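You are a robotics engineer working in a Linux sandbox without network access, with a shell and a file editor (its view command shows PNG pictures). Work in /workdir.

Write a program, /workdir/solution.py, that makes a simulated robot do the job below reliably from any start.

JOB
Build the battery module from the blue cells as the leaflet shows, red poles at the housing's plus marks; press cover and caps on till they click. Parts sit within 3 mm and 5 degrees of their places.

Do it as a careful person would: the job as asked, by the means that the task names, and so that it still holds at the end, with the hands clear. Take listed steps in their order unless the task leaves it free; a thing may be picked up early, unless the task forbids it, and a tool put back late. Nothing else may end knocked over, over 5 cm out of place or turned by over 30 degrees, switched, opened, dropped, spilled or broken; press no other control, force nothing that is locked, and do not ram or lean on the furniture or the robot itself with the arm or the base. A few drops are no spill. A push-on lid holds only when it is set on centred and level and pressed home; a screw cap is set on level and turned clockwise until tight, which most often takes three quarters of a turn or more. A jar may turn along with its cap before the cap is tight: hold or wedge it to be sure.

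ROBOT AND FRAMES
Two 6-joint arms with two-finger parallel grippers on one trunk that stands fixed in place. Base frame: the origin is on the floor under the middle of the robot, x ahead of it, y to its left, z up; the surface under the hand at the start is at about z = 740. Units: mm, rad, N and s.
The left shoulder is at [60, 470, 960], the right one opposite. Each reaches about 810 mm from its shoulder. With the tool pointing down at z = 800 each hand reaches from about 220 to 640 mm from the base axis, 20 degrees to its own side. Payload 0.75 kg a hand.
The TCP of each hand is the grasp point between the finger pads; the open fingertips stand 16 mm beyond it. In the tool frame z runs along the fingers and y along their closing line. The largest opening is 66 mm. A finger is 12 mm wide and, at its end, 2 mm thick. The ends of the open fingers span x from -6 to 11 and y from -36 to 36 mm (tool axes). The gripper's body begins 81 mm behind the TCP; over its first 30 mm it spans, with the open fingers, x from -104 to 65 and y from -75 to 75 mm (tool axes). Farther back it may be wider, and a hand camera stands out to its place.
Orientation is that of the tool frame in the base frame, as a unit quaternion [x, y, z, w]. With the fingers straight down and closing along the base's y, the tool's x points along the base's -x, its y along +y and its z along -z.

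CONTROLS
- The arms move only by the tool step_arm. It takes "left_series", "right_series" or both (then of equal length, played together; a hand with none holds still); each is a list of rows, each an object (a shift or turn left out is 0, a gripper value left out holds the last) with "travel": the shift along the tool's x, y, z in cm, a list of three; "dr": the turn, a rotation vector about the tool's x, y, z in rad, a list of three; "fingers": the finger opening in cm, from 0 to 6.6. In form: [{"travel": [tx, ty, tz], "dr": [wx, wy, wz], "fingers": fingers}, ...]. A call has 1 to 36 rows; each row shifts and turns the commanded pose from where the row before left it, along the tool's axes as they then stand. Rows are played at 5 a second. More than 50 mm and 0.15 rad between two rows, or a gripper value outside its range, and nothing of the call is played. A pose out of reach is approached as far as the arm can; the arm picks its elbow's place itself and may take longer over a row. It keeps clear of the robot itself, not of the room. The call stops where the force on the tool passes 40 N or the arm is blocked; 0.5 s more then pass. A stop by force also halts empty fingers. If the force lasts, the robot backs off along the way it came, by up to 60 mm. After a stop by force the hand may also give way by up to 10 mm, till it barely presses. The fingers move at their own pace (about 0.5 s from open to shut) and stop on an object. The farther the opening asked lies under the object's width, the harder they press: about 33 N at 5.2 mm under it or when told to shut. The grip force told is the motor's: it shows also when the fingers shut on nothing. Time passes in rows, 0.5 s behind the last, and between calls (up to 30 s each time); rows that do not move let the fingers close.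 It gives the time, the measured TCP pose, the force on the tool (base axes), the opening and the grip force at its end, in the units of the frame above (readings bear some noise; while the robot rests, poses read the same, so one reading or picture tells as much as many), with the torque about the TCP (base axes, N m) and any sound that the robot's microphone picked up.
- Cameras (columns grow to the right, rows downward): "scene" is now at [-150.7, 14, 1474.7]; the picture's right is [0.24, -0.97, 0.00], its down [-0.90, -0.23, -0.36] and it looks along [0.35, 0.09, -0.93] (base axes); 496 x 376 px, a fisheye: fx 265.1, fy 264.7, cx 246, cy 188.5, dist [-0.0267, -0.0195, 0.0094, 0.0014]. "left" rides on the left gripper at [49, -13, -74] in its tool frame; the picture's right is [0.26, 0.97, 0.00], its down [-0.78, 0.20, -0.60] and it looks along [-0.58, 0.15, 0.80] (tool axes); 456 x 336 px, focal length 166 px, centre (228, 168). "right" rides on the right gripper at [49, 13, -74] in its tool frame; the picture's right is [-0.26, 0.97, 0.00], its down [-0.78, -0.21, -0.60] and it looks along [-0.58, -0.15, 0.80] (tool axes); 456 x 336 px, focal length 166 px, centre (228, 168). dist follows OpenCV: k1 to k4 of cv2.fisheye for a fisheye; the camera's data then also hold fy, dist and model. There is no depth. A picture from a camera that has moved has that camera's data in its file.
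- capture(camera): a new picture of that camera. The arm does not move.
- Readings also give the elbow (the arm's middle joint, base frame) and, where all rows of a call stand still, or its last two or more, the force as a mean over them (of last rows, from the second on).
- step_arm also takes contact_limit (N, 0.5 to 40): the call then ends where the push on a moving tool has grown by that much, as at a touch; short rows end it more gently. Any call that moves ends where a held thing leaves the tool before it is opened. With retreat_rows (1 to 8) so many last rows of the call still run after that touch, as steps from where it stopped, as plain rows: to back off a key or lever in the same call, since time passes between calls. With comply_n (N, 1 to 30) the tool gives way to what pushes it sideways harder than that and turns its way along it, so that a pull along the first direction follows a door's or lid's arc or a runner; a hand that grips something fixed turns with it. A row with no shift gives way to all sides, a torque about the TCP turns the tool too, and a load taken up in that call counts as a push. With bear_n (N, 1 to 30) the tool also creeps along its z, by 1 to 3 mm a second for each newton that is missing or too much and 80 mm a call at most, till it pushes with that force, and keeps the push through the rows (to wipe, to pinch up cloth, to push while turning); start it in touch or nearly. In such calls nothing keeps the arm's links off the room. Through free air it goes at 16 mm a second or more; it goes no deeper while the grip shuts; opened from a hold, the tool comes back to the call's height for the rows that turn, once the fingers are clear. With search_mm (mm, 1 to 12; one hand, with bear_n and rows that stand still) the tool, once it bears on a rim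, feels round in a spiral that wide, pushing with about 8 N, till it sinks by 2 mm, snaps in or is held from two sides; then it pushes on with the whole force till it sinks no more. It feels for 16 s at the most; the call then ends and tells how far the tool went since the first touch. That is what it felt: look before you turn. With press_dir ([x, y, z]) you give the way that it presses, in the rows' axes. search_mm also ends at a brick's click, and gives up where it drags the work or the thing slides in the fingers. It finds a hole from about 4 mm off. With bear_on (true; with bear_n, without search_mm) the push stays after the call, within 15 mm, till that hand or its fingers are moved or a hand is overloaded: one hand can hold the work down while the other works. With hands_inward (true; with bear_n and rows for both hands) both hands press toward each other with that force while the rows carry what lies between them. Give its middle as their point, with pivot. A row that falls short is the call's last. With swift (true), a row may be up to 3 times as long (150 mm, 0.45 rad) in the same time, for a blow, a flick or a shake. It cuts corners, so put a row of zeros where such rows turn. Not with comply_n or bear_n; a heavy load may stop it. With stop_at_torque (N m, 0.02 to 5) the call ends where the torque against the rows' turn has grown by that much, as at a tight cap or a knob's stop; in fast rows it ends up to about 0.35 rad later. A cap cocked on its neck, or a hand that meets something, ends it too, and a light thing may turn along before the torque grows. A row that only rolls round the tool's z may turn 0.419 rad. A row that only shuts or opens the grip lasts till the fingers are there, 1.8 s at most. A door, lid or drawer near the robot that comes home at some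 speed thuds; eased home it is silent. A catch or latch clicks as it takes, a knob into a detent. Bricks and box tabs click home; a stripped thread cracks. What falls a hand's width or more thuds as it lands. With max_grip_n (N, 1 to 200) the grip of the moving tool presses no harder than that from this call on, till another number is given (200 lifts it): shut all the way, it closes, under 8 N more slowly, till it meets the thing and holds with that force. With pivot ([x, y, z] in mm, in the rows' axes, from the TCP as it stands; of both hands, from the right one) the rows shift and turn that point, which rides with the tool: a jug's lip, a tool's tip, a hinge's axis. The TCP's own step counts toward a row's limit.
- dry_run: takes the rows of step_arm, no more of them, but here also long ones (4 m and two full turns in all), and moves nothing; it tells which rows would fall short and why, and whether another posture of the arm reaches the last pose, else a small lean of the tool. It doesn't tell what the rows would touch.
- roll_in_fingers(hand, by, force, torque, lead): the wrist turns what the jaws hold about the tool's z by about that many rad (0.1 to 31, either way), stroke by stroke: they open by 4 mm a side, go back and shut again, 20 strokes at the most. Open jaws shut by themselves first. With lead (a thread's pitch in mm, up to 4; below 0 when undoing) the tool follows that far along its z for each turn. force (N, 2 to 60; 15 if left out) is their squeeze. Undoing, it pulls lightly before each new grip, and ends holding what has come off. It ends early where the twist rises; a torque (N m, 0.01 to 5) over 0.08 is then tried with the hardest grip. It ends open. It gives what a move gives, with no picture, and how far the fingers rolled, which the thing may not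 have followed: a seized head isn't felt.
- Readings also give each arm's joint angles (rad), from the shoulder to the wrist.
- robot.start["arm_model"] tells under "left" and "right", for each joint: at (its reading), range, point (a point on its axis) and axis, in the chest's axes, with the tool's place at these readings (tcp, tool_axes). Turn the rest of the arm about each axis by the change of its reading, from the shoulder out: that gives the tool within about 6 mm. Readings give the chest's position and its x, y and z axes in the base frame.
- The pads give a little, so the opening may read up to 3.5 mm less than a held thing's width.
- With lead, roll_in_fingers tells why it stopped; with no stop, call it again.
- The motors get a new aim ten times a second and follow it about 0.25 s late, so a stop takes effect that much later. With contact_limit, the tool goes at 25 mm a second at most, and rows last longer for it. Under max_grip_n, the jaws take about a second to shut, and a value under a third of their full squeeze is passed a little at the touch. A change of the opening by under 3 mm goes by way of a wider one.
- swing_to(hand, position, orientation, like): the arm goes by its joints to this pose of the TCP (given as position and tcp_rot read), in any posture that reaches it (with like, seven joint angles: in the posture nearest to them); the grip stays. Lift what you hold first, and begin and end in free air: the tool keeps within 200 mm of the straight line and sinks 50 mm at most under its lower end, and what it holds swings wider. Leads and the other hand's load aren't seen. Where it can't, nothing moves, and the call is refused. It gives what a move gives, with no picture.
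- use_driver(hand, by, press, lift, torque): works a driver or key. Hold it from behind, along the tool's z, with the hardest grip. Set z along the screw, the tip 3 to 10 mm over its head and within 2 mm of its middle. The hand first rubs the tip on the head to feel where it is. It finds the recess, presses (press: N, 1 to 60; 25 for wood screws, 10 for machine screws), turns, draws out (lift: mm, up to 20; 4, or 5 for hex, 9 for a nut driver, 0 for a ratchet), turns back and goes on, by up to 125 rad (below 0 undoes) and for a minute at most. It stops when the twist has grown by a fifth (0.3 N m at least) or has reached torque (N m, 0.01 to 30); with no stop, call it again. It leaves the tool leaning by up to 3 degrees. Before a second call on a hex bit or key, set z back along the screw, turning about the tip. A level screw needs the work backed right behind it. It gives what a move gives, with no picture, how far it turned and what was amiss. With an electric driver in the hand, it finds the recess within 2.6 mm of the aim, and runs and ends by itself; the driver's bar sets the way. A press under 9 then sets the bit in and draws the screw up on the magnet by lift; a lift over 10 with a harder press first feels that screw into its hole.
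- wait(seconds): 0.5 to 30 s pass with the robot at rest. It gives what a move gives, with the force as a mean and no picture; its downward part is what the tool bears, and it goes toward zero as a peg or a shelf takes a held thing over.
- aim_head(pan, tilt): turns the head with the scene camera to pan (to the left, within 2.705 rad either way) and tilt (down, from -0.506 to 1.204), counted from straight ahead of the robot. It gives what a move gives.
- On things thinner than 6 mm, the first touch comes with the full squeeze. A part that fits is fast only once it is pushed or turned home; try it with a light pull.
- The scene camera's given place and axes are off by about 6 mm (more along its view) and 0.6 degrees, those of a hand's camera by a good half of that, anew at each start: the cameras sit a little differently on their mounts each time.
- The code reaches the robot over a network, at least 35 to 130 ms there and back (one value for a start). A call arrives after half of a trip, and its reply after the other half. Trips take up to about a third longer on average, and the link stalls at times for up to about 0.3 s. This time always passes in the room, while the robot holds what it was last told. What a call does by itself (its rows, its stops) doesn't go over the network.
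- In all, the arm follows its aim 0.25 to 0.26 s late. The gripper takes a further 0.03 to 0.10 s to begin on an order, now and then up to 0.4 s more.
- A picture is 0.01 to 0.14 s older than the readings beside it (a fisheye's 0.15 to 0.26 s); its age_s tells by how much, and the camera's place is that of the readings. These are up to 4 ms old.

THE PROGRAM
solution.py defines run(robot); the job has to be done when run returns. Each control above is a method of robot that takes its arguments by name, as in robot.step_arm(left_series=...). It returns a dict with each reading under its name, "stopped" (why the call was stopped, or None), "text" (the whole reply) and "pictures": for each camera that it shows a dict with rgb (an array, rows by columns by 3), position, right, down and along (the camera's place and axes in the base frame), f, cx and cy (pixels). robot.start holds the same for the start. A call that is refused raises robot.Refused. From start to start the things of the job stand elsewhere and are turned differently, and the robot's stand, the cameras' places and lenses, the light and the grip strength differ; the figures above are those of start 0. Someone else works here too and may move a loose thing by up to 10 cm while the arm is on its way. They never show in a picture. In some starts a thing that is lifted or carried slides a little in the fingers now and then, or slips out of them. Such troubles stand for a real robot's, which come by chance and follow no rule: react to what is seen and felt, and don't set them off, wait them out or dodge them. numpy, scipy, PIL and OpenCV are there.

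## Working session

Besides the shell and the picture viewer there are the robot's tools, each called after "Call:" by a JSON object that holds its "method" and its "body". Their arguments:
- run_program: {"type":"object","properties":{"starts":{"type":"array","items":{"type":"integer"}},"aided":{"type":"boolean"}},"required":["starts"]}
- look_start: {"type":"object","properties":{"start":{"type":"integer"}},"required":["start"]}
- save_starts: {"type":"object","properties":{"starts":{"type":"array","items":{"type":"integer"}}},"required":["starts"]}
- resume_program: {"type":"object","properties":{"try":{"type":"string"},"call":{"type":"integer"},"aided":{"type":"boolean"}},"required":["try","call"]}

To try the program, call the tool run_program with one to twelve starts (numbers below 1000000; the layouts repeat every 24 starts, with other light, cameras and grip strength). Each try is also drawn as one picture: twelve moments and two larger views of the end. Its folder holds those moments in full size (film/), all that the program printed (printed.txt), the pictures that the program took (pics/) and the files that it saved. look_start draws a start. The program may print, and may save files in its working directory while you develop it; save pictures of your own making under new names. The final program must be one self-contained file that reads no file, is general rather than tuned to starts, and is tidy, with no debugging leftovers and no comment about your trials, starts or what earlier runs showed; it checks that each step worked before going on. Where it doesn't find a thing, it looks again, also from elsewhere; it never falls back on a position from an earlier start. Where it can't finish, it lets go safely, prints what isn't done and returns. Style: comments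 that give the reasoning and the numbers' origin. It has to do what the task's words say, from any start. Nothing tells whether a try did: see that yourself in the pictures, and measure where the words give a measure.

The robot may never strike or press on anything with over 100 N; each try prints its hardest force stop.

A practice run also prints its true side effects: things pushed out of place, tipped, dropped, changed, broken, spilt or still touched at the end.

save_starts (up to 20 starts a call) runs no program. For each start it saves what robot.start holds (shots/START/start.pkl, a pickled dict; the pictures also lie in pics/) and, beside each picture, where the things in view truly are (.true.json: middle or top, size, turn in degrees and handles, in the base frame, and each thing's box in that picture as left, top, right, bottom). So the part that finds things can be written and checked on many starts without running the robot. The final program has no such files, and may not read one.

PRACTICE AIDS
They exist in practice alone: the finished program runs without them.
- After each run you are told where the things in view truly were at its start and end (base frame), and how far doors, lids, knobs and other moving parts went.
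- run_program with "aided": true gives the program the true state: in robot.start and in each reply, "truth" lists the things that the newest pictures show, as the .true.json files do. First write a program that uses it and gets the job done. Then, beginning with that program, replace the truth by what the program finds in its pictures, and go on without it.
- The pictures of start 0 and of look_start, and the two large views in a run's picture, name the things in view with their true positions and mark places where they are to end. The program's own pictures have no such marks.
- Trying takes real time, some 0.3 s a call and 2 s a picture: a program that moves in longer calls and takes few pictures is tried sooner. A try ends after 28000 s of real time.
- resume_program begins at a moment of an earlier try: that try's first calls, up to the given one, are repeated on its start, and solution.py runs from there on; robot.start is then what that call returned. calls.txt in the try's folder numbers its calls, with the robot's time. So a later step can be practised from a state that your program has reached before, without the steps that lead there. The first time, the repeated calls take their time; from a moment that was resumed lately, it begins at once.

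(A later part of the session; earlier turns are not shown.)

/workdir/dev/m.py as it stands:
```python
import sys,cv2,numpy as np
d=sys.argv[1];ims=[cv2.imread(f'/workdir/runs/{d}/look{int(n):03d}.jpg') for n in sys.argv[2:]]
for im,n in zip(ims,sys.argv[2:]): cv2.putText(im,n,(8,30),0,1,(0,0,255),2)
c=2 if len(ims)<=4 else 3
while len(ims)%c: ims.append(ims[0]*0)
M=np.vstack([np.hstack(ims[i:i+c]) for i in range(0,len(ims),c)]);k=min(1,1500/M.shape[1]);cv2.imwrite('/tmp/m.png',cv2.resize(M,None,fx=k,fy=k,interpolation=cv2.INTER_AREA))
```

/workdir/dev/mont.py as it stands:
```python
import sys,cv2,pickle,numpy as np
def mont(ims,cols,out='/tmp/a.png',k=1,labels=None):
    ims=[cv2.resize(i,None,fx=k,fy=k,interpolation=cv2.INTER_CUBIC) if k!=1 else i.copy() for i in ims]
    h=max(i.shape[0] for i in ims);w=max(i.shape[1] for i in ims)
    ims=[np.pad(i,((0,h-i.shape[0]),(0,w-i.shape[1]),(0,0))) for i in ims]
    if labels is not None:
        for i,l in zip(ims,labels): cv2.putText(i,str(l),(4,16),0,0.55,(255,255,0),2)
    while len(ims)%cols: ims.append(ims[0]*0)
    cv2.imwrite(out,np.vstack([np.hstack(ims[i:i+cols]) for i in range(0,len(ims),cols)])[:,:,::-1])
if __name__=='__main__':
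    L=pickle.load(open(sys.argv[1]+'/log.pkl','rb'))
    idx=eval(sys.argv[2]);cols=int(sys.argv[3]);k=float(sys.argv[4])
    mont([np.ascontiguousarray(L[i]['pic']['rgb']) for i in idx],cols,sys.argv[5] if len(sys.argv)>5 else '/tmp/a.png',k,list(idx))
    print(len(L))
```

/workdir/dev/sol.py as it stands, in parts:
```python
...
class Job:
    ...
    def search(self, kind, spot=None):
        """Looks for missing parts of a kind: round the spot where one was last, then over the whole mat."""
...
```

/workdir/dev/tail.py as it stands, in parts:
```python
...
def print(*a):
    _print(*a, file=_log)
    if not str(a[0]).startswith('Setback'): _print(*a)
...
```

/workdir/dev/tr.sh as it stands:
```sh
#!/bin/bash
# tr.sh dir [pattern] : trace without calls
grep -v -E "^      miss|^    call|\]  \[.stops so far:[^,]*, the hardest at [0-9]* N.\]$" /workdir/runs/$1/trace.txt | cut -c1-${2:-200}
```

```bash
cd /workdir && cat src/*.py > dev/sol.py; dev/tr.sh 019_start149 170 | grep -n -E "silver" | head -30; cat dev/t18.py
```

```text
153: LEG silver strap [ 389. -113.  745.] up1.00 right cost 3.9 home True stop None rough False w12.8 lean 45
154:    look#87 silver strap held=False ok=True pres 0.98 agree 0.81 d [-0.4  0.4 -0.7] [-0.1 -0.8 -0.8] true [  69. -104.   -1.] yaw -26 tilt 0 err [-0.8  0.2 -0.1]
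155:    look#88 silver strap held=True ok=True pres 0.28 agree 0.77 d [-1.   0.4  1.4] [-0.6  3.5 -0.1] true [  69. -106.   44.] yaw -26 tilt 0 err [-0.2  1.1  0.2]
156:    look#89 silver strap held=True ok=True pres 0.05 agree 0.82 d [-1.5 -0.3 -0.4] [0.3 0.2 0.8] true [-90. -15. 133.] yaw 0 tilt 3 err [-2.2  0.2  0.8]
158:    look#90 silver strap held=True ok=True pres 0.14 agree 0.57/0.10/0.13 d [-0.5  0.1  0.1] [0.4 1.4 0.8] true [-90. -15. 104.] yaw -1 tilt 2 err [-1.6  0.1  0.8]
160:    look#91 silver strap held=False ok=False pres 0.05 agree 0.20 d [0. 0. 0.] [0. 0. 0.] true [-91. -16. 104.] yaw -1 tilt 1 err [-0.6  1.1  0.8]
161:Setback: the silver strap did not stay where it was put
162:SEARCHED silver strap [476.9  48.2 850.3] -> [([404.0, -28.0, 745.0], np.float64(1.0)), ([273.0, -458.0, 746.0], np.float64(-0.91))]  true [-91. -16. 104.] yaw -1 tilt 1 
163: LEG silver strap [404. -28. 745.] up1.00 left cost 5.8 home True stop None rough False w8.6 lean 30
164:    look#92 silver strap held=False ok=True pres 0.94 agree 0.86 d [ 0.2  0.6 -0.5] [-0.5 -0.1 -0.4] true [-16. -88.  -1.] yaw -8 tilt 0 err [ 0.3 -0.1  0.1]
165:    look#93 silver strap held=True ok=True pres 0.04 agree 0.83 d [-0.2  0.4  0.7] [-0.6  0.5 -1.3] true [-15. -88.  45.] yaw -8 tilt 0 err [-0.4  0.2 -0.7]
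166:Setback: the silver strap can't be built in as it is held
167:    look#94 silver strap held=True ok=True pres 0.83 agree 0.74 d [-0.   1.  -0.3] [-0.1 -0.2 -1.2] true [ -20. -151.   45.] yaw 7 tilt 1 err [0.1 0.3 0.3]
168:    look#95 silver strap held=False ok=True pres 0.94 agree 0.77 d [-0.4  0.  -0.9] [-1.8 -0.9  1. ] true [ -20. -153.   -1.] yaw 9 tilt 0 err [-0.6 -0.1  0.7]
169: LEG silver strap [339. -24. 745.] up1.00 left cost 1.4 home True stop None rough False w12.8 lean 13
170:    look#96 silver strap held=False ok=True pres 0.97 agree 1.00 d [ 0.6 -0.1  0. ] [-0.1  0.4  1.4] true [ -20. -153.   -1.] yaw 9 tilt 0 err [ 0.1 -0.1  0.7]
171:    look#97 silver strap held=True ok=True pres 0.88 agree 0.86 d [ 0.2 -0.1  0.1] [-0.3 -3.1  0.4] true [ -21. -152.   45.] yaw 9 tilt 1 err [ 0.3 -0.6  0.1]
172:    look#98 silver strap held=True ok=True pres 0.14 agree 0.67 d [-0.2 -0.2  0.7] [-0.   0.8 -0.8] true [-90. -14. 133.] yaw -1 tilt 3 err [ 0.1 -0.7  1. ]
174:    look#99 silver strap held=True ok=True pres 0.14 agree 0.64/0.10/0.11 d [ 0.1  0.4 -0.2] [-0.1 -0.6  0.7] true [-88. -14. 115.] yaw -1 tilt 2 err [-0.1  0.3  0.2]
176:    look#100 silver strap held=True ok=True pres 0.16 agree 0.79 d [ 0.1 -0.1 -0.1] [-0.1 -0.5 -0.3] true [-88. -13. 133.] yaw -1 tilt 2 err [ 0.1 -0.6  0.9]
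180:    look#101 silver strap held=True ok=True pres 0.33 agree 0.58/0.62 d [0.9 2.2 2.2] [-3.9 -2.6  6.8] true [-91. -15. 115.] yaw -3 tilt 1 err [0.7 3.3 2.6]
182:    look#102 silver strap held=True ok=True pres 0.24 agree 0.46/0.41/0.33 d [-0.3 -0.5 -0.6] [-1.8  0.2 -0.6] true [-91. -11. 128.] yaw -2 tilt 1 err [0.9 2.4 3. ]
186:    look#103 silver strap held=True ok=True pres 0.22 agree 0.51/0.42/0.16 d [-0.6  0.2 -0.5] [-1.1  1.6 -0.6] true [-89. -12. 115.] yaw -6 tilt 8 err [1.2 3.4 2.4]
188:    look#104 silver strap held=True ok=True pres 0.16 agree 0.53/0.42/0.38 d [ 0.1 -0.2 -0.4] [-0.5 -0.2 -0.3] true [-88. -13. 127.] yaw -7 tilt 8 err [1.4 3.3 1.3]
192:    look#105 silver strap held=True ok=True pres 0.13 agree 0.46/0.11/0.16 d [-0.2  0.2 -0.1] [ 0.3  0.9 -0.8] true [-87. -19. 115.] yaw -5 tilt 9 err [0.4 2.7 1.2]
194:    look#106 silver strap held=True ok=True pres 0.15 agree 0.48/0.44/0.32 d [0.2 0.4 0.1] [-0.6 -0.5  2.1] true [-85. -22. 123.] yaw -5 tilt 9 err [0.5 2.8 2.3]
198:    look#107 silver strap held=True ok=True pres 0.12 agree 0.49/0.18/0.21 d [-0.5  0.1  0.4] [-0.5  1.7  1.1] true [-82. -20. 114.] yaw -4 tilt 12 err [0.1 3.8 1.9]
200:Setback: the silver strap does not go into its place
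201:    look#108 silver strap held=True ok=True pres 0.83 agree 0.93/0.94 d [-0.4 -2.1 -1.8] [ 0.   2.1 -5.2] true [-321.  143.   52.] yaw 5 tilt 18 err [0.2 1.6 0.8]
202:    look#109 silver strap held=False ok=True pres 0.94 agree 0.93 d [ 0.6 -1.  -1.6] [-1.4 -2.4  1.9] true [-325.  144.   -1.] yaw 13 tilt 0 err [1.2 1.4 5. ]
from snap import *
from mont import mont
import sys
ims=[]
for a in sys.argv[1:]:
    run,n=a.split(':');s,w,p,part=load(f'/workdir/runs/{run}/snap{int(n):03d}.pkl')
    st=w.saved()
    for rep in range(3):
        ag=w.observe(p);print(a,'agree',round(ag.get(part,-1),2),'others',[round(v,2) for t,v in ag.items() if t is not part][:9],error(s,w,p,part)[1])
    sc=w.scene(p);i=w.things.index(part);P,ac,pa=p.outline(sc,i);px=p.project(apply(sc[i][1],P));off,tr=p.find_edges(px,ac,pa,2)
    k=8;c=px.mean(0).astype(int);lo=np.clip(c-40,0,p.size-80);im=cv2.resize(p.rgb[lo[1]:lo[1]+80,lo[0]:lo[0]+80],None,fx=k,fy=k,interpolation=cv2.INTER_CUBIC)
    for u,o,t,n_ in zip(px,off,tr,ac):
        f=lambda v:tuple(np.round((v-lo+.5)*k-.5).astype(int))
        cv2.circle(im,f(u),3,(0,255,0) if t>.2 and abs(o)<1 else (255,0,0) if t<=.2 else (0,0,255),-1);cv2.line(im,f(u),f(u+o*n_),(255,255,0),1)
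    print('  low trust',np.mean(tr<=.2).round(2),'far',np.mean((tr>.2)&(abs(off)>=1)).round(2))
    ims.append(im)
mont(ims,3,'/tmp/m.png',k=.75)
```

```bash
cd /workdir && for r in 148 149 150 151 152 153 154 155 156 157 158 167; do echo "== $r"; dev/tr.sh 019_start$r 190 | awk '/LEG carrier/{f=1} /LEG copper/{f=0} f' | grep -E "LEG|down|misfit|searched|Setback|held=True.*true \[ *-?[0-9]\. +-?[0-9]\. +1[01]|held=False.*true \[ *-?[0-9]\. +-?[0-9]\. " | sed -e 's/pres.*d \[.*\] true/true/' | cut -c1-130; done
```

```text
== 148
 LEG carrier [ 415. -390.  757.] up1.00 right cost 4.1 home True stop None rough False w58.4 lean 3
   down [1.1 0.1 0. ]
    look#44 carrier held=True ok=True true [ -1.   0. 103.] yaw 0 tilt 0 err [ 0.8  0.7 -0. ]
   held misfit 0.22
    look#45 carrier held=False ok=True true [ -1.   0. 103.] yaw 0 tilt 0 err [ 1.3  0.5 -0.1]
   misfit 0.29 [-0.1  0.5 -0.1]
== 149
 LEG carrier [ 587. -342.  762.] up1.00 right cost 0.4 home True stop None rough False w58.4 lean 12
   down [1.  0.1 9.4]
    look#52 carrier held=True ok=True true [  0.   1. 112.] yaw 0 tilt 1 err [ 0.2 -0.2  0.5]
   held misfit 3.53
   down [-1.4  3.3  7.3]
   searched [-1.4  2.8  6.4]
    look#54 carrier held=True ok=True true [ -2.  -1. 109.] yaw 2 tilt 2 err [-0.3 -0.3  0.5]
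   held misfit 2.74
Setback: something is in the way of the right hand
 LEG carrier [ 447. -468.  754.] up1.00 right cost 2.4 home True stop None rough False w58.4 lean 23
   down [0.3 0.4 0.9]
    look#60 carrier held=True ok=True true [ -1.   1. 103.] yaw 0 tilt 1 err [ 0.3 -0.5  0.2]
   held misfit 0.29
    look#61 carrier held=False ok=True true [ -1.   1. 103.] yaw 0 tilt 0 err [ 0.6 -0.3  0.8]
   misfit 0.34 [-0.6  0.4  0.8]
== 150
 LEG carrier [ 346. -375.  772.] up0.78 left cost inf home False stop None rough False w58.4 lean 39
Setback: the carrier can't be reached
 LEG carrier [ 347. -358.  755.] up0.98 right cost 16.6 home False stop [ 362. -353.] rough True w59 lean 14
Setback: the fingers shut to 0.0 mm, not on the carrier
 LEG carrier [ 346. -359.  750.] up1.00 right cost 4.8 home True stop None rough False w58.4 lean 30
Setback: the carrier lies otherwise than was thought
 LEG carrier [ 338. -370.  750.] up1.00 right cost 4.3 home True stop None rough False w58.4 lean 30
   down [ 0.7 -0.2  1.1]
    look#54 carrier held=True ok=True true [  0.   1. 103.] yaw 0 tilt 0 err [0.2 0.3 0.2]
   held misfit 0.22
    look#55 carrier held=False ok=True true [  0.   1. 103.] yaw 0 tilt 0 err [ 0.3  0.2 -0.1]
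   misfit 0.21 [ 0.3  0.5 -0.1]
== 151
 LEG carrier [556. -80. 749.] up1.00 right cost 12.9 home False stop [299.  41.] rough False w58.4 lean 22
 LEG carrier [299.  40. 749.] up1.00 left cost 3.8 home True stop None rough False w58.4 lean 12
   down [0.2 0.  0.4]
    look#56 carrier held=True ok=True true [  0.   1. 103.] yaw 0 tilt 0 err [-0.1 -0.3  0.2]
   held misfit 0.26
    look#57 carrier held=False ok=True true [  0.   1. 103.] yaw 0 tilt 0 err [-0.3 -0.1  0.4]
   misfit 0.31 [-0.3  0.8  0.4]
== 152
 LEG carrier [339. -29. 750.] up1.00 left cost 7.3 home True stop None rough False w58.4 lean 2
   down [ 0.4  0.8 -0. ]
    look#44 carrier held=True ok=True true [ -1.   1. 103.] yaw 0 tilt 0 err [ 0.5 -0.6 -0.3]
   held misfit 0.30
    look#45 carrier held=False ok=True true [  0.   1. 103.] yaw 0 tilt 0 err [-0.2 -0.7 -0. ]
   misfit 0.24 [ 0.1  0.7 -0. ]
== 153
 LEG carrier [ 610. -250.  761.] up1.00 right cost 0.6 home True stop None rough False w58.4 lean 12
   down [1.9 0.6 8. ]
    look#58 carrier held=True ok=True true [  0.   1. 110.] yaw 0 tilt 0 err [-0.3  0.6  0.8]
   held misfit 2.97
   down [1.2 1.2 7.2]
   searched [0.6 0.4 7.5]
    look#60 carrier held=True ok=True true [  0.   0. 110.] yaw 2 tilt 1 err [-0.3  0.6  0.4]
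   held misfit 3.10
   down [0.8 0.6 6.5]
   searched [ 0.  -0.3  6.9]
    look#62 carrier held=True ok=True true [  0.   0. 109.] yaw 1 tilt 0 err [0.8 0.7 0.7]
   held misfit 2.34
    look#63 carrier held=False ok=True true [  0.  -1. 103.] yaw -1 tilt 0 err [-0.3  1.3  1.9]
   misfit 1.01 [-0.5 -0.1  1.9]
Setback: the carrier does not sit in its place
== 154
 LEG carrier [ 400. -272.  750.] up1.00 right cost 12.6 home False stop [ 396. -275.] rough False w58.4 lean 2
 LEG carrier [ 395. -277.  750.] up1.00 right cost 4.4 home True stop None rough False w58.4 lean 31
   down [-0.8  0.9  0. ]
    look#64 carrier held=True ok=True true [ -0.  -1. 103.] yaw 0 tilt 0 err [-0.7  0.9 -0.3]
   held misfit 0.22
    look#65 carrier held=False ok=True true [ -0.  -1. 103.] yaw 0 tilt 0 err [-0.3  1.3 -0.1]
   misfit 0.12 [-0.1 -0.1 -0.1]
== 155
 LEG carrier [ 573. -353.  761.] up1.00 right cost 0.4 home True stop None rough False w58.4 lean 12
   down [1.1 0.3 6.4]
    look#62 carrier held=True ok=True true [  0.   2. 109.] yaw 0 tilt 1 err [-0.2 -0.2  0.4]
   held misfit 2.34
    look#63 carrier held=False ok=True true [  0.   1. 103.] yaw 1 tilt 0 err [-0.8 -0.2  1.3]
   misfit 0.55 [-0.8  0.3  1.3]
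== 156
 LEG carrier [ 549. -317.  762.] up1.00 right cost 0.6 home True stop None rough False w58.4 lean 12
   down [0.9 0.9 5.1]
    look#52 carrier held=True ok=True true [ -1.   1. 109.] yaw 0 tilt 0 err [ 0.4  0.4 -0.4]
   held misfit 2.07
    look#53 carrier held=False ok=True true [  0.   0. 103.] yaw 0 tilt 0 err [0.5 0.2 0.6]
   misfit 0.36 [0.6 0.1 0.6]
== 157
 LEG carrier [ 560. -321.  762.] up1.00 right cost 0.7 home True stop None rough False w58.4 lean 30
   down [1.1 0.4 8.6]
    look#54 carrier held=True ok=True true [ -1.   1. 110.] yaw 0 tilt 1 err [0.6 0.1 1.4]
   held misfit 3.23
   down [0.8 0.3 7. ]
   searched [0.4 3.9 5.9]
    look#56 carrier held=True ok=True true [ -4.   0. 108.] yaw -1 tilt 0 err [0.3 0.8 0.5]
   held misfit 2.01
Setback: something is in the way of the right hand
 LEG carrier [478.   1. 854.] up1.00 left cost 2.7 home True stop None rough False w58.4 lean 30
    look#57 carrier held=False ok=True true [ -3.   4. 108.] yaw 0 tilt 0 err [ 0.3 -0.5  0.3]
   down [-0.2 -0.1  2.1]
    look#60 carrier held=True ok=True true [  0.   0. 106.] yaw 0 tilt 0 err [-0.1  0.3 -0.8]
   held misfit 0.87
    look#61 carrier held=False ok=True true [  0.   0. 103.] yaw 0 tilt 0 err [0.  0.1 0.1]
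   misfit 0.19 [0.1 0.1 0.1]
== 158
 LEG carrier [ 420. -437.  751.] up1.00 right cost 2.6 home True stop None rough False w58.4 lean 12
   down [-0.8  0.7 -0.1]
    look#54 carrier held=True ok=True true [  0.   0. 103.] yaw 0 tilt 0 err [-0.4  0.1 -0.3]
   held misfit 0.24
    look#55 carrier held=False ok=True true [  0.   0. 103.] yaw 0 tilt 0 err [-0.4  0.3 -0.3]
   misfit 0.21 [-0.5 -0.3 -0.2]
== 167
 LEG carrier [ 327. -107.  756.] up0.97 left cost 10.0 home True stop None rough False w58.4 lean 18
   down [-0.1  0.5 -0.4]
    look#52 carrier held=True ok=True true [  0.   1. 103.] yaw 0 tilt 0 err [-0.6 -0.4 -0.8]
   held misfit 0.38
    look#53 carrier held=False ok=True true [  0.   1. 103.] yaw 0 tilt 0 err [-0.8 -0.  -0.4]
   misfit 0.21 [-0.6  0.6 -0.4]
```

```bash
cd /workdir && grep -n -B14 -A3 "something is in the way" runs/019_start157/trace.txt | cut -c1-210; grep -c "something is in the way" runs/01[89]_*/trace.txt | grep -v ":0"
```

```text
365-      miss [-1.8 -1.  -4.8] q [-0.2  5.4  4.3  2.7  3.   0.5] way [ 0.1 -1.  -1.  -1.   1.   1. ] fr [0.92] at [0.724, 0.873, 0.929, 0.401, 1.049, 2.105] aim [0.7247, 0.8291, 0.9087, 0.3995, 1.0458, 2.1087]
366-    look#55 carrier held=True ok=True pres 0.45 agree 0.60 d [ 0.  -0.1 -0.1] [-0.1 -0.1  0.1] true [ -0.  -1. 124.] yaw 0 tilt 1 err [ 0.3  0.1 -0.1]
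367-    call#234 t591 r n10  gap57.4 F[ 4  2 10]  
368-      miss [0.8 0.3 8.9] q [ -1.5 -15.    1.5   3.3   3.6   0.2] way [ 0.9  1.   1.   1.  -1.  -1. ] fr [0.94] at [0.724, 0.892, 0.941, 0.407, 1.014, 2.087] aim [0.7294, 0.8951, 0.9366, 0.4075, 1.0081, 2.08
369-   down [0.8 0.3 7. ]
370-    CALL#235 t608 r n1 {'bear_n': 8, 'search_mm': 4} gap57.4 F[-6 -2 10]  ['the right tool went since the first touch:[0.0, 2.6, -2.3]']
371-   searched [0.4 3.9 5.9]
372-    look#56 carrier held=True ok=True pres 0.45 agree 0.55 d [-0.   0.  -0.2] [-0.2 -1.3  0. ] true [ -4.   0. 108.] yaw -1 tilt 0 err [0.3 0.8 0.5]
373-   held misfit 2.01
374-    call#237 t609 r n2  gap66.0 F[1 3 5]  
375-    call#238 t611 r n7  gap66.0 F[-1 -1 -5]  
376-      miss [ 10.4 -10.6  -9.9] q [-23.5  15.1   2.    0.3  -5.5 -14.8] way [ 0.3 -1.  -1.  -1.   1.   1. ] fr [0.94] at [0.698, 0.867, 0.897, 0.379, 1.077, 2.145] aim [0.7229, 0.813, 0.8787, 0.3799, 1.0823,
377-    call#239 t613 r n5  gap66.0 F[ 8  5 -4]  
378-      miss [10.2 -8.5  2.9] q [-19.5  -5.9   2.   -3.7  -5.5   4.2] way [ 1.  -1.  -1.  -0.2  1.   1. ] fr [0.95] at [0.702, 0.846, 0.897, 0.375, 1.077, 2.164] aim [0.7259, 0.813, 0.8787, 0.381, 1.0823, 2.1
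379:Setback: something is in the way of the right hand
380- LEG carrier [478.   1. 854.] up1.00 left cost 2.7 home True stop None rough False w58.4 lean 30
381-    call#240 t620 r n29  gap66.0 F[6 0 5]  
382-      miss [-4.2 -1.6 -0.5] q [-22.  -14.9  10.9   3.5  -2.9   3.2] way [-1. -1.  1. -1.  1. -1.] fr [0.95] at [-0.468, -0.59, 2.039, -0.066, 1.691, 0.084] aim [-0.4504, -0.5845, 2.0252, -0.0713, 1.6943, 0.
runs/019_start149/trace.txt:7
runs/019_start157/trace.txt:1
```

```bash
cd /workdir && cat runs/01[89]_*/trace.txt | grep -E "^Setback" | sed -e 's/[0-9.]* mm/X mm/' | sort | uniq -c | sort -rn; grep -c searched runs/01[89]_*/trace.txt | grep -v ":0"
```

```text
     21 Setback: the black cap lies otherwise than was thought
     21 Setback: no carrier is to be seen
     17 Setback: the copper strap can't be reached
     16 Setback: the red cap can't be reached
     11 Setback: the silver strap can't be built in as it is held
      7 Setback: something is in the way of the right hand
      5 Setback: the fingers shut to X mm, not on the black cap
      5 Setback: the black cap is not where it was
      4 Setback: the fingers don't get down to the copper strap
      4 Setback: the carrier did not stay where it was put
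      4 Setback: stopped in row 7 (left hand): the held thing left the tool; the commanded pose is now the measured one
      3 Setback: the silver strap doesn't sit in the hand as it should
      3 Setback: the fingers don't get down to the red cap
      3 Setback: the cell does not sit in its place
      3 Setback: the carrier lies otherwise than was thought
      3 Setback: the black cap can't be reached
      2 Setback: the silver strap does not go into its place
      2 Setback: the copper strap is not where it was
      2 Setback: the carrier doesn't sit in the hand as it should
      2 Setback: stopped in row 7 (right hand): the held thing left the tool; the commanded pose is now the measured one
      1 Setback: the silver strap is not where it was
      1 Setback: the silver strap does not sit in its place
      1 Setback: the silver strap did not stay where it was put
      1 Setback: the red cap is not where it was
      1 Setback: the fingers shut to X mm, not on the carrier
      1 Setback: the copper strap lies otherwise than was thought
      1 Setback: the copper strap can't be built in as it is held
      1 Setback: the cell doesn't sit in the hand as it should
      1 Setback: the carrier does not sit in its place
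      1 Setback: the carrier does not go into its place
      1 Setback: the carrier can't be reached
      1 Setback: stopped in row 8 (left hand): the held thing left the tool; the commanded pose is now the measured one
      1 Setback: stopped in row 26 (right hand): the held thing left the tool; the commanded pose is now the measured one
      1 Setback: stopped in row 1 (right hand): the held thing left the tool; the commanded pose is now the measured one
      1 Setback: something is in the way of the left hand
runs/018_start128/trace.txt:4
runs/018_start133/trace.txt:1
runs/018_start134/trace.txt:2
runs/019_start149/trace.txt:24
runs/019_start153/trace.txt:2
runs/019_start157/trace.txt:1
runs/019_start158/trace.txt:7
runs/019_start167/trace.txt:2
```

```bash
cd /workdir && for r in 019_start158 018_start133 018_start134 018_start128; do echo "== $r"; dev/tr.sh $r 190 | grep -B5 -A5 "  searched" | sed -e 's/pres.*d \[.*\] true/true/' | grep -v "CALL" | cut -c1-130 | head -70; done
```

```text
== 019_start158
    look#21 cell held=True ok=True true [46.  4. 99.] yaw -1 tilt 4 err [ 0.1 -2.3  0.7]
   held misfit 15.12
    look#22 cell held=True ok=True true [ 47.   4. 114.] yaw -1 tilt 4 err [-0.1 -1.9  0.6]
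   down [ 1.9 -0.5 11.1]
   searched [-6.5  1.1  5.1]
   down [ 8.2 -6.4 41.7]
    look#23 cell held=True ok=True true [50. 15. 99.] yaw -3 tilt 11 err [-0.6 -2.6 -0. ]
   held misfit 15.35
    look#24 cell held=True ok=True true [ 52.  17. 116.] yaw -2 tilt 11 err [-0.7 -0.1 -0.3]
   down [ 4.3 -0.4 12.8]
   searched [-4.7  1.   5.7]
   down [ 6.4 -4.3 41.7]
    look#25 cell held=True ok=True true [48. 11. 99.] yaw 0 tilt 10 err [ 0.1 -0.6 -1.2]
   held misfit 15.00
    look#26 cell held=True ok=True true [ 50.  14. 118.] yaw 0 tilt 10 err [-0.   0.4  0.2]
   down [ 1.5  1.3 -0.1]
--
    look#64 copper strap held=True ok=True true [ -1.  16. 105.] yaw -1 tilt 4 err [0.6 1.4 2.3]
   held misfit 1.30
    look#65 copper strap held=True ok=True true [ -1.  17. 127.] yaw -1 tilt 3 err [-0.1  0.7  1.9]
   down [-0.1  1.7  3. ]
   searched [-0.8 -0.   1.3]
    look#66 copper strap held=True ok=True true [  1.  14. 104.] yaw -1 tilt 2 err [-0.2  1.8  1.3]
   held misfit 0.73
    look#67 copper strap held=False ok=True true [  1.  15. 104.] yaw -1 tilt 0 err [0.1 1.  1.1]
   misfit 0.81 [ 0.  -0.3  1.3]
 LEG copper strap [ 272. -179.  745.] up1.00 right cost 0.9 home True stop None rough False w12.8 lean 12
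--
    look#71 copper strap held=True ok=True true [ 58.  16. 105.] yaw 1 tilt 3 err [0.4 1.2 2.1]
   held misfit 1.26
    look#72 copper strap held=True ok=True true [ 60.  16. 121.] yaw 1 tilt 4 err [-0.4  1.2  1.8]
   down [-0.   1.7  4.3]
   searched [0.  1.4 1.7]
    look#73 copper strap held=True ok=True true [ 59.  16. 104.] yaw 2 tilt 1 err [0.  1.2 1.9]
   held misfit 1.08
    look#74 copper strap held=True ok=True true [ 64.  21. 123.] yaw 1 tilt 1 err [0.2 1.6 1.7]
   down [ 6.  -2.2  8.7]
   searched [ 5.9 -2.2  8.9]
    look#75 copper strap held=True ok=True true [ 63.  21. 111.] yaw 0 tilt 2 err [-0.8  1.4  1.2]
   held misfit 2.92
    look#76 copper strap held=True ok=True true [ 60.  19. 121.] yaw 1 tilt 2 err [0.1 1.2 1.1]
   down [-0.5  3.8  6.5]
   searched [-1.  -0.7  3. ]
    look#77 copper strap held=True ok=True true [ 61.  14. 107.] yaw 0 tilt 4 err [-0.6  1.7  0.6]
   held misfit 1.38
    look#78 copper strap held=True ok=True true [ 58.  17. 127.] yaw 0 tilt 4 err [-0.5  1.1  0.1]
   down [0.3 1.  3.1]
   searched [0.9 2.  0.7]
    look#79 copper strap held=True ok=True true [ 59.  16. 104.] yaw 1 tilt 4 err [-0.5  1.5  0.7]
   held misfit 0.42
    look#80 copper strap held=False ok=True true [ 60.  17. 104.] yaw 0 tilt 0 err [-1.1 -0.1  0.9]
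   misfit 0.56 [-1.   0.   1.1]
 LEG copper strap [ 295. -237.  745.] up1.00 right cost 1.2 home True stop None rough False w12.8 lean 22
== 018_start133
    look#77 silver strap held=True ok=True true [-93. -13. 110.] yaw -1 tilt 1 err [ 2.2 -0.9  0.5]
   held misfit 2.30
    look#78 silver strap held=True ok=True true [-92. -13. 130.] yaw -1 tilt 2 err [ 1.6 -0.6  1. ]
   down [2.2 1.  7.5]
   searched [2.6 0.9 1. ]
    look#79 silver strap held=True ok=True true [-91. -14. 104.] yaw -2 tilt 1 err [0.5 1.2 0.6]
   held misfit 0.66
    look#80 silver strap held=False ok=True true [-91. -14. 104.] yaw -2 tilt 1 err [0.4 0.2 1. ]
   misfit 0.84 [-0.7  1.1  1.2]
 LEG silver strap [ 325. -206.  745.] up1.00 right cost 0.8 home True stop None rough False w12.8 lean 12
== 018_start134
    look#21 cell held=True ok=True true [46.  5. 99.] yaw 0 tilt 3 err [ 1.  -2.6 -0.6]
   held misfit 14.67
    look#22 cell held=True ok=True true [ 47.   5. 115.] yaw -1 tilt 3 err [ 0.5 -2.2 -0.9]
   down [ 1.3 -2.  11. ]
   searched [ 1.2 -0.5  7.5]
    look#23 cell held=True ok=True true [45.  8. 97.] yaw -1 tilt 13 err [ 1.  -4.3 -2.3]
   held misfit 13.90
    look#24 cell held=True ok=True true [ 43.  10. 118.] yaw -1 tilt 13 err [ 1.3 -1.3 -1.5]
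   down [ 2.1 -0.4  9.7]
   searched [-0.9  0.1  6.6]
   down [-1.5 -4.5 39.1]
    look#25 cell held=True ok=True true [48.  5. 96.] yaw 0 tilt 14 err [ 0.8 -0.2 -0.4]
   held misfit 14.51
    look#26 cell held=True ok=True true [ 48.   5. 119.] yaw 0 tilt 14 err [ 1.2 -0.3 -0.9]
== 018_start128
    look#60 carrier held=True ok=True true [ -4.   3. 103.] yaw 0 tilt 179 err [-0.7  0.1 14.3]
   held misfit 4.95
    look#61 carrier held=True ok=True true [ -4.   3. 113.] yaw 0 tilt 179 err [-0.7 -0.1 13.9]
   down [ 2.6  3.3 16.2]
   searched [ 5.6  4.1 15.8]
    look#62 carrier held=True ok=True true [ -4.   6. 103.] yaw -1 tilt 179 err [-0.4 -0.7 14.5]
   held misfit 4.97
    look#63 carrier held=True ok=True true [ -6.   1. 107.] yaw 0 tilt 179 err [-0.5  0.1 15.2]
   down [-0.6  7.8 15.3]
   searched [ 2.1  8.6 15. ]
    look#64 carrier held=True ok=True true [ -9.   2. 103.] yaw 0 tilt 180 err [-0.1  0.2 14.6]
   held misfit 4.98
    look#65 carrier held=True ok=True true [-10.   1. 107.] yaw 0 tilt 180 err [ 0.1 -0.2 14.3]
   down [-2.   8.8 15.8]
   searched [-0.7 10.7 15. ]
    look#66 carrier held=True ok=True true [-10.   0. 103.] yaw 0 tilt 180 err [-0.6 -0.4 14.5]
   held misfit 4.93
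    look#67 carrier held=True ok=True true [-10.   0. 109.] yaw 0 tilt 180 err [-0.5  0.3 14.1]
   down [-0.3  9.2 16.1]
   searched [ 2.4 10.1 15. ]
    look#68 carrier held=True ok=True true [-11.   2. 103.] yaw -1 tilt 179 err [ 0.   0.2 14.5]
   held misfit 4.96
Setback: the carrier does not go into its place
    look#69 carrier held=True ok=True true [ 109. -144.   63.] yaw 25 tilt 165 err [ 3.2  0.2 14.3]
    look#70 carrier held=False ok=True true [ 112. -149.   -2.] yaw 27 tilt 162 err [-2.8  4.4 15. ]
```

```bash
cd /workdir && dev/tr.sh 019_start158 190 | grep -E -B3 -A22 "look#17 " | grep -v CALL | cut -c1-190; python3 dev/m.py 019_start158 19 20 21 22
```

```text
    look#16 cell held=False ok=True pres 1.30 agree 0.80 d [ 0.2 -0.8  0.2] [-0.8 -0.7 -0.4] true [-14.   1.  55.] yaw 0 tilt 0 err [-0.9 -1.7 -0.4]
   misfit 0.16 [ 0.  -1.8  0.1]
 LEG cell [534. 150. 790.] up1.00 left cost 2.1 home True stop None rough False w25 lean 38
    look#17 cell held=False ok=True pres 1.51 agree 0.93/0.92 d [ 0.3 -0.2  1. ] [ 0.1 -0.6 -0.1] true [-141.  105.   45.] yaw 77 tilt 0 err [-0.2 -0.4  0.2]
    look#18 cell held=True ok=True pres 1.35 agree 0.79 d [-0.4 -1.9  1. ] [-1.3  0.3  0. ] true [-140.  105.   91.] yaw 77 tilt 1 err [-1.3 -0.4  1.4]
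    look#19 cell held=True ok=True pres 1.46 agree 0.82 d [-1.6 -1.1 -0.1] [-0.7  1.   0. ] true [ 44.   3. 171.] yaw 0 tilt 2 err [-0.1 -1.4  0.9]
    look#20 cell held=True ok=True pres 1.42 agree 0.79 d [-0.3 -0.7 -0. ] [-0.5  0.3  0.2] true [ 46.   1. 112.] yaw 0 tilt 2 err [-0.1 -1.5  0.4]
   down [ 1.3 -0.6 11.7]
    look#21 cell held=True ok=True pres 1.40 agree 0.76 d [ 0.1 -0.7  0.3] [-0.4 -0.1  0. ] true [46.  4. 99.] yaw -1 tilt 4 err [ 0.1 -2.3  0.7]
   held misfit 15.12
    look#22 cell held=True ok=True pres 1.44 agree 0.76 d [ 0.   0.2 -0.1] [ 0.1 -0.   0. ] true [ 47.   4. 114.] yaw -1 tilt 4 err [-0.1 -1.9  0.6]
   down [ 1.9 -0.5 11.1]
   searched [-6.5  1.1  5.1]
   down [ 8.2 -6.4 41.7]
    look#23 cell held=True ok=True pres 1.50 agree 0.83/0.82 d [-5.6  4.1  2.1] [ 3.4  4.3 -2.6] true [50. 15. 99.] yaw -3 tilt 11 err [-0.6 -2.6 -0. ]
   held misfit 15.35
    look#24 cell held=True ok=True pres 1.51 agree 0.82 d [ 3.1  2.1 -1.1] [ 1.4 -2.3  1. ] true [ 52.  17. 116.] yaw -2 tilt 11 err [-0.7 -0.1 -0.3]
   down [ 4.3 -0.4 12.8]
   searched [-4.7  1.   5.7]
   down [ 6.4 -4.3 41.7]
    look#25 cell held=True ok=True pres 1.46 agree 0.84/0.84 d [-3.9  5.1  2. ] [ 4.3  3.1 -0.8] true [48. 11. 99.] yaw 0 tilt 10 err [ 0.1 -0.6 -1.2]
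   held misfit 15.00
    look#26 cell held=True ok=True pres 1.49 agree 0.83 d [ 4.2  0.2 -0.4] [ 0.3 -3.3  1.5] true [ 50.  14. 118.] yaw 0 tilt 10 err [-0.   0.4  0.2]
   down [ 1.5  1.3 -0.1]
```

View /tmp/m.png

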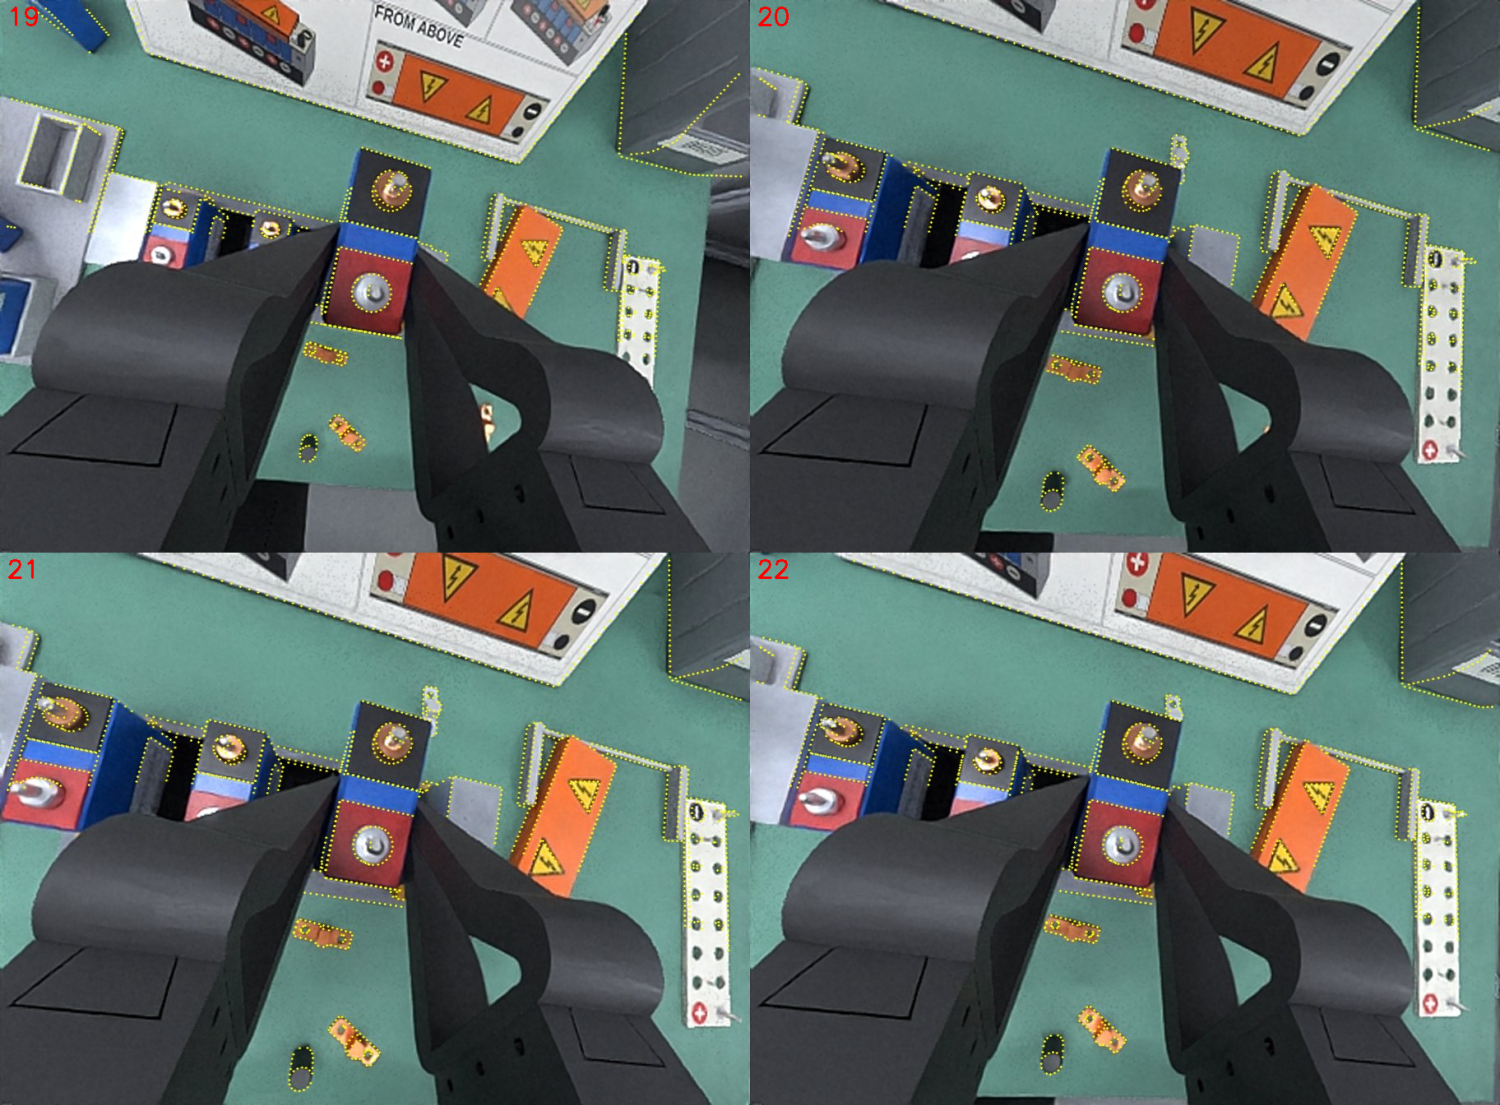

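```bash
cd /workdir && cat > /tmp/c.py <<'E'
import re,glob
import numpy as np
R=[]
for f in sorted(glob.glob('/workdir/runs/01[89]_*/trace.txt')):
    L=[l for l in open(f) if not re.match(r'\s+(miss|call|CALL)',l)]
    leg=None
    for i,l in enumerate(L):
        if l.startswith(' LEG'): leg=l;first=True
        if l.startswith('   down') and leg and 'cell' in leg and first:
            first=False
            m=re.search(r'tilt (\d+) err \[(.*)\]',L[i-1]);d=[float(x) for x in re.search(r'\[(.*)\]',l).group(1).split()]
            if m: R.append((f[-22:-10],re.search(r'w[\d.]+ lean \d+',leg).group(0),int(m.group(1)),[float(x) for x in m.group(2).split()],d))
print(len(R))
for w in('w25','w56'):
    S=[r for r in R if r[1].startswith(w)];print(w,len(S),'tilt',np.bincount([r[2] for r in S]),'err sd',np.std([r[3] for r in S],0).round(2),'mean',np.mean([r[3] for r in S],0).round(2),'rim',sum(r[4][2]>7 for r in S))
for r in R:
    if r[4][2]>7 or r[2]>=3: print(r)
E
python3 /tmp/c.py
```

```text
146
w25 5 tilt [2 1 2] err sd [0.46 0.47 0.31] mean [-0.02 -0.92  0.04] rim 2
w56 141 tilt [41 86 14] err sd [0.57 0.63 0.67] mean [-0.    0.01 -0.67] rim 1
('018_start134', 'w25 lean 45', 2, [0.4, -1.4, -0.0], [2.2, -1.5, 10.3])
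('019_start155', 'w56 lean 38', 1, [-0.4, -0.8, -0.3], [2.7, -1.2, 11.4])
('019_start158', 'w25 lean 38', 2, [-0.1, -1.5, 0.4], [1.3, -0.6, 11.7])
```

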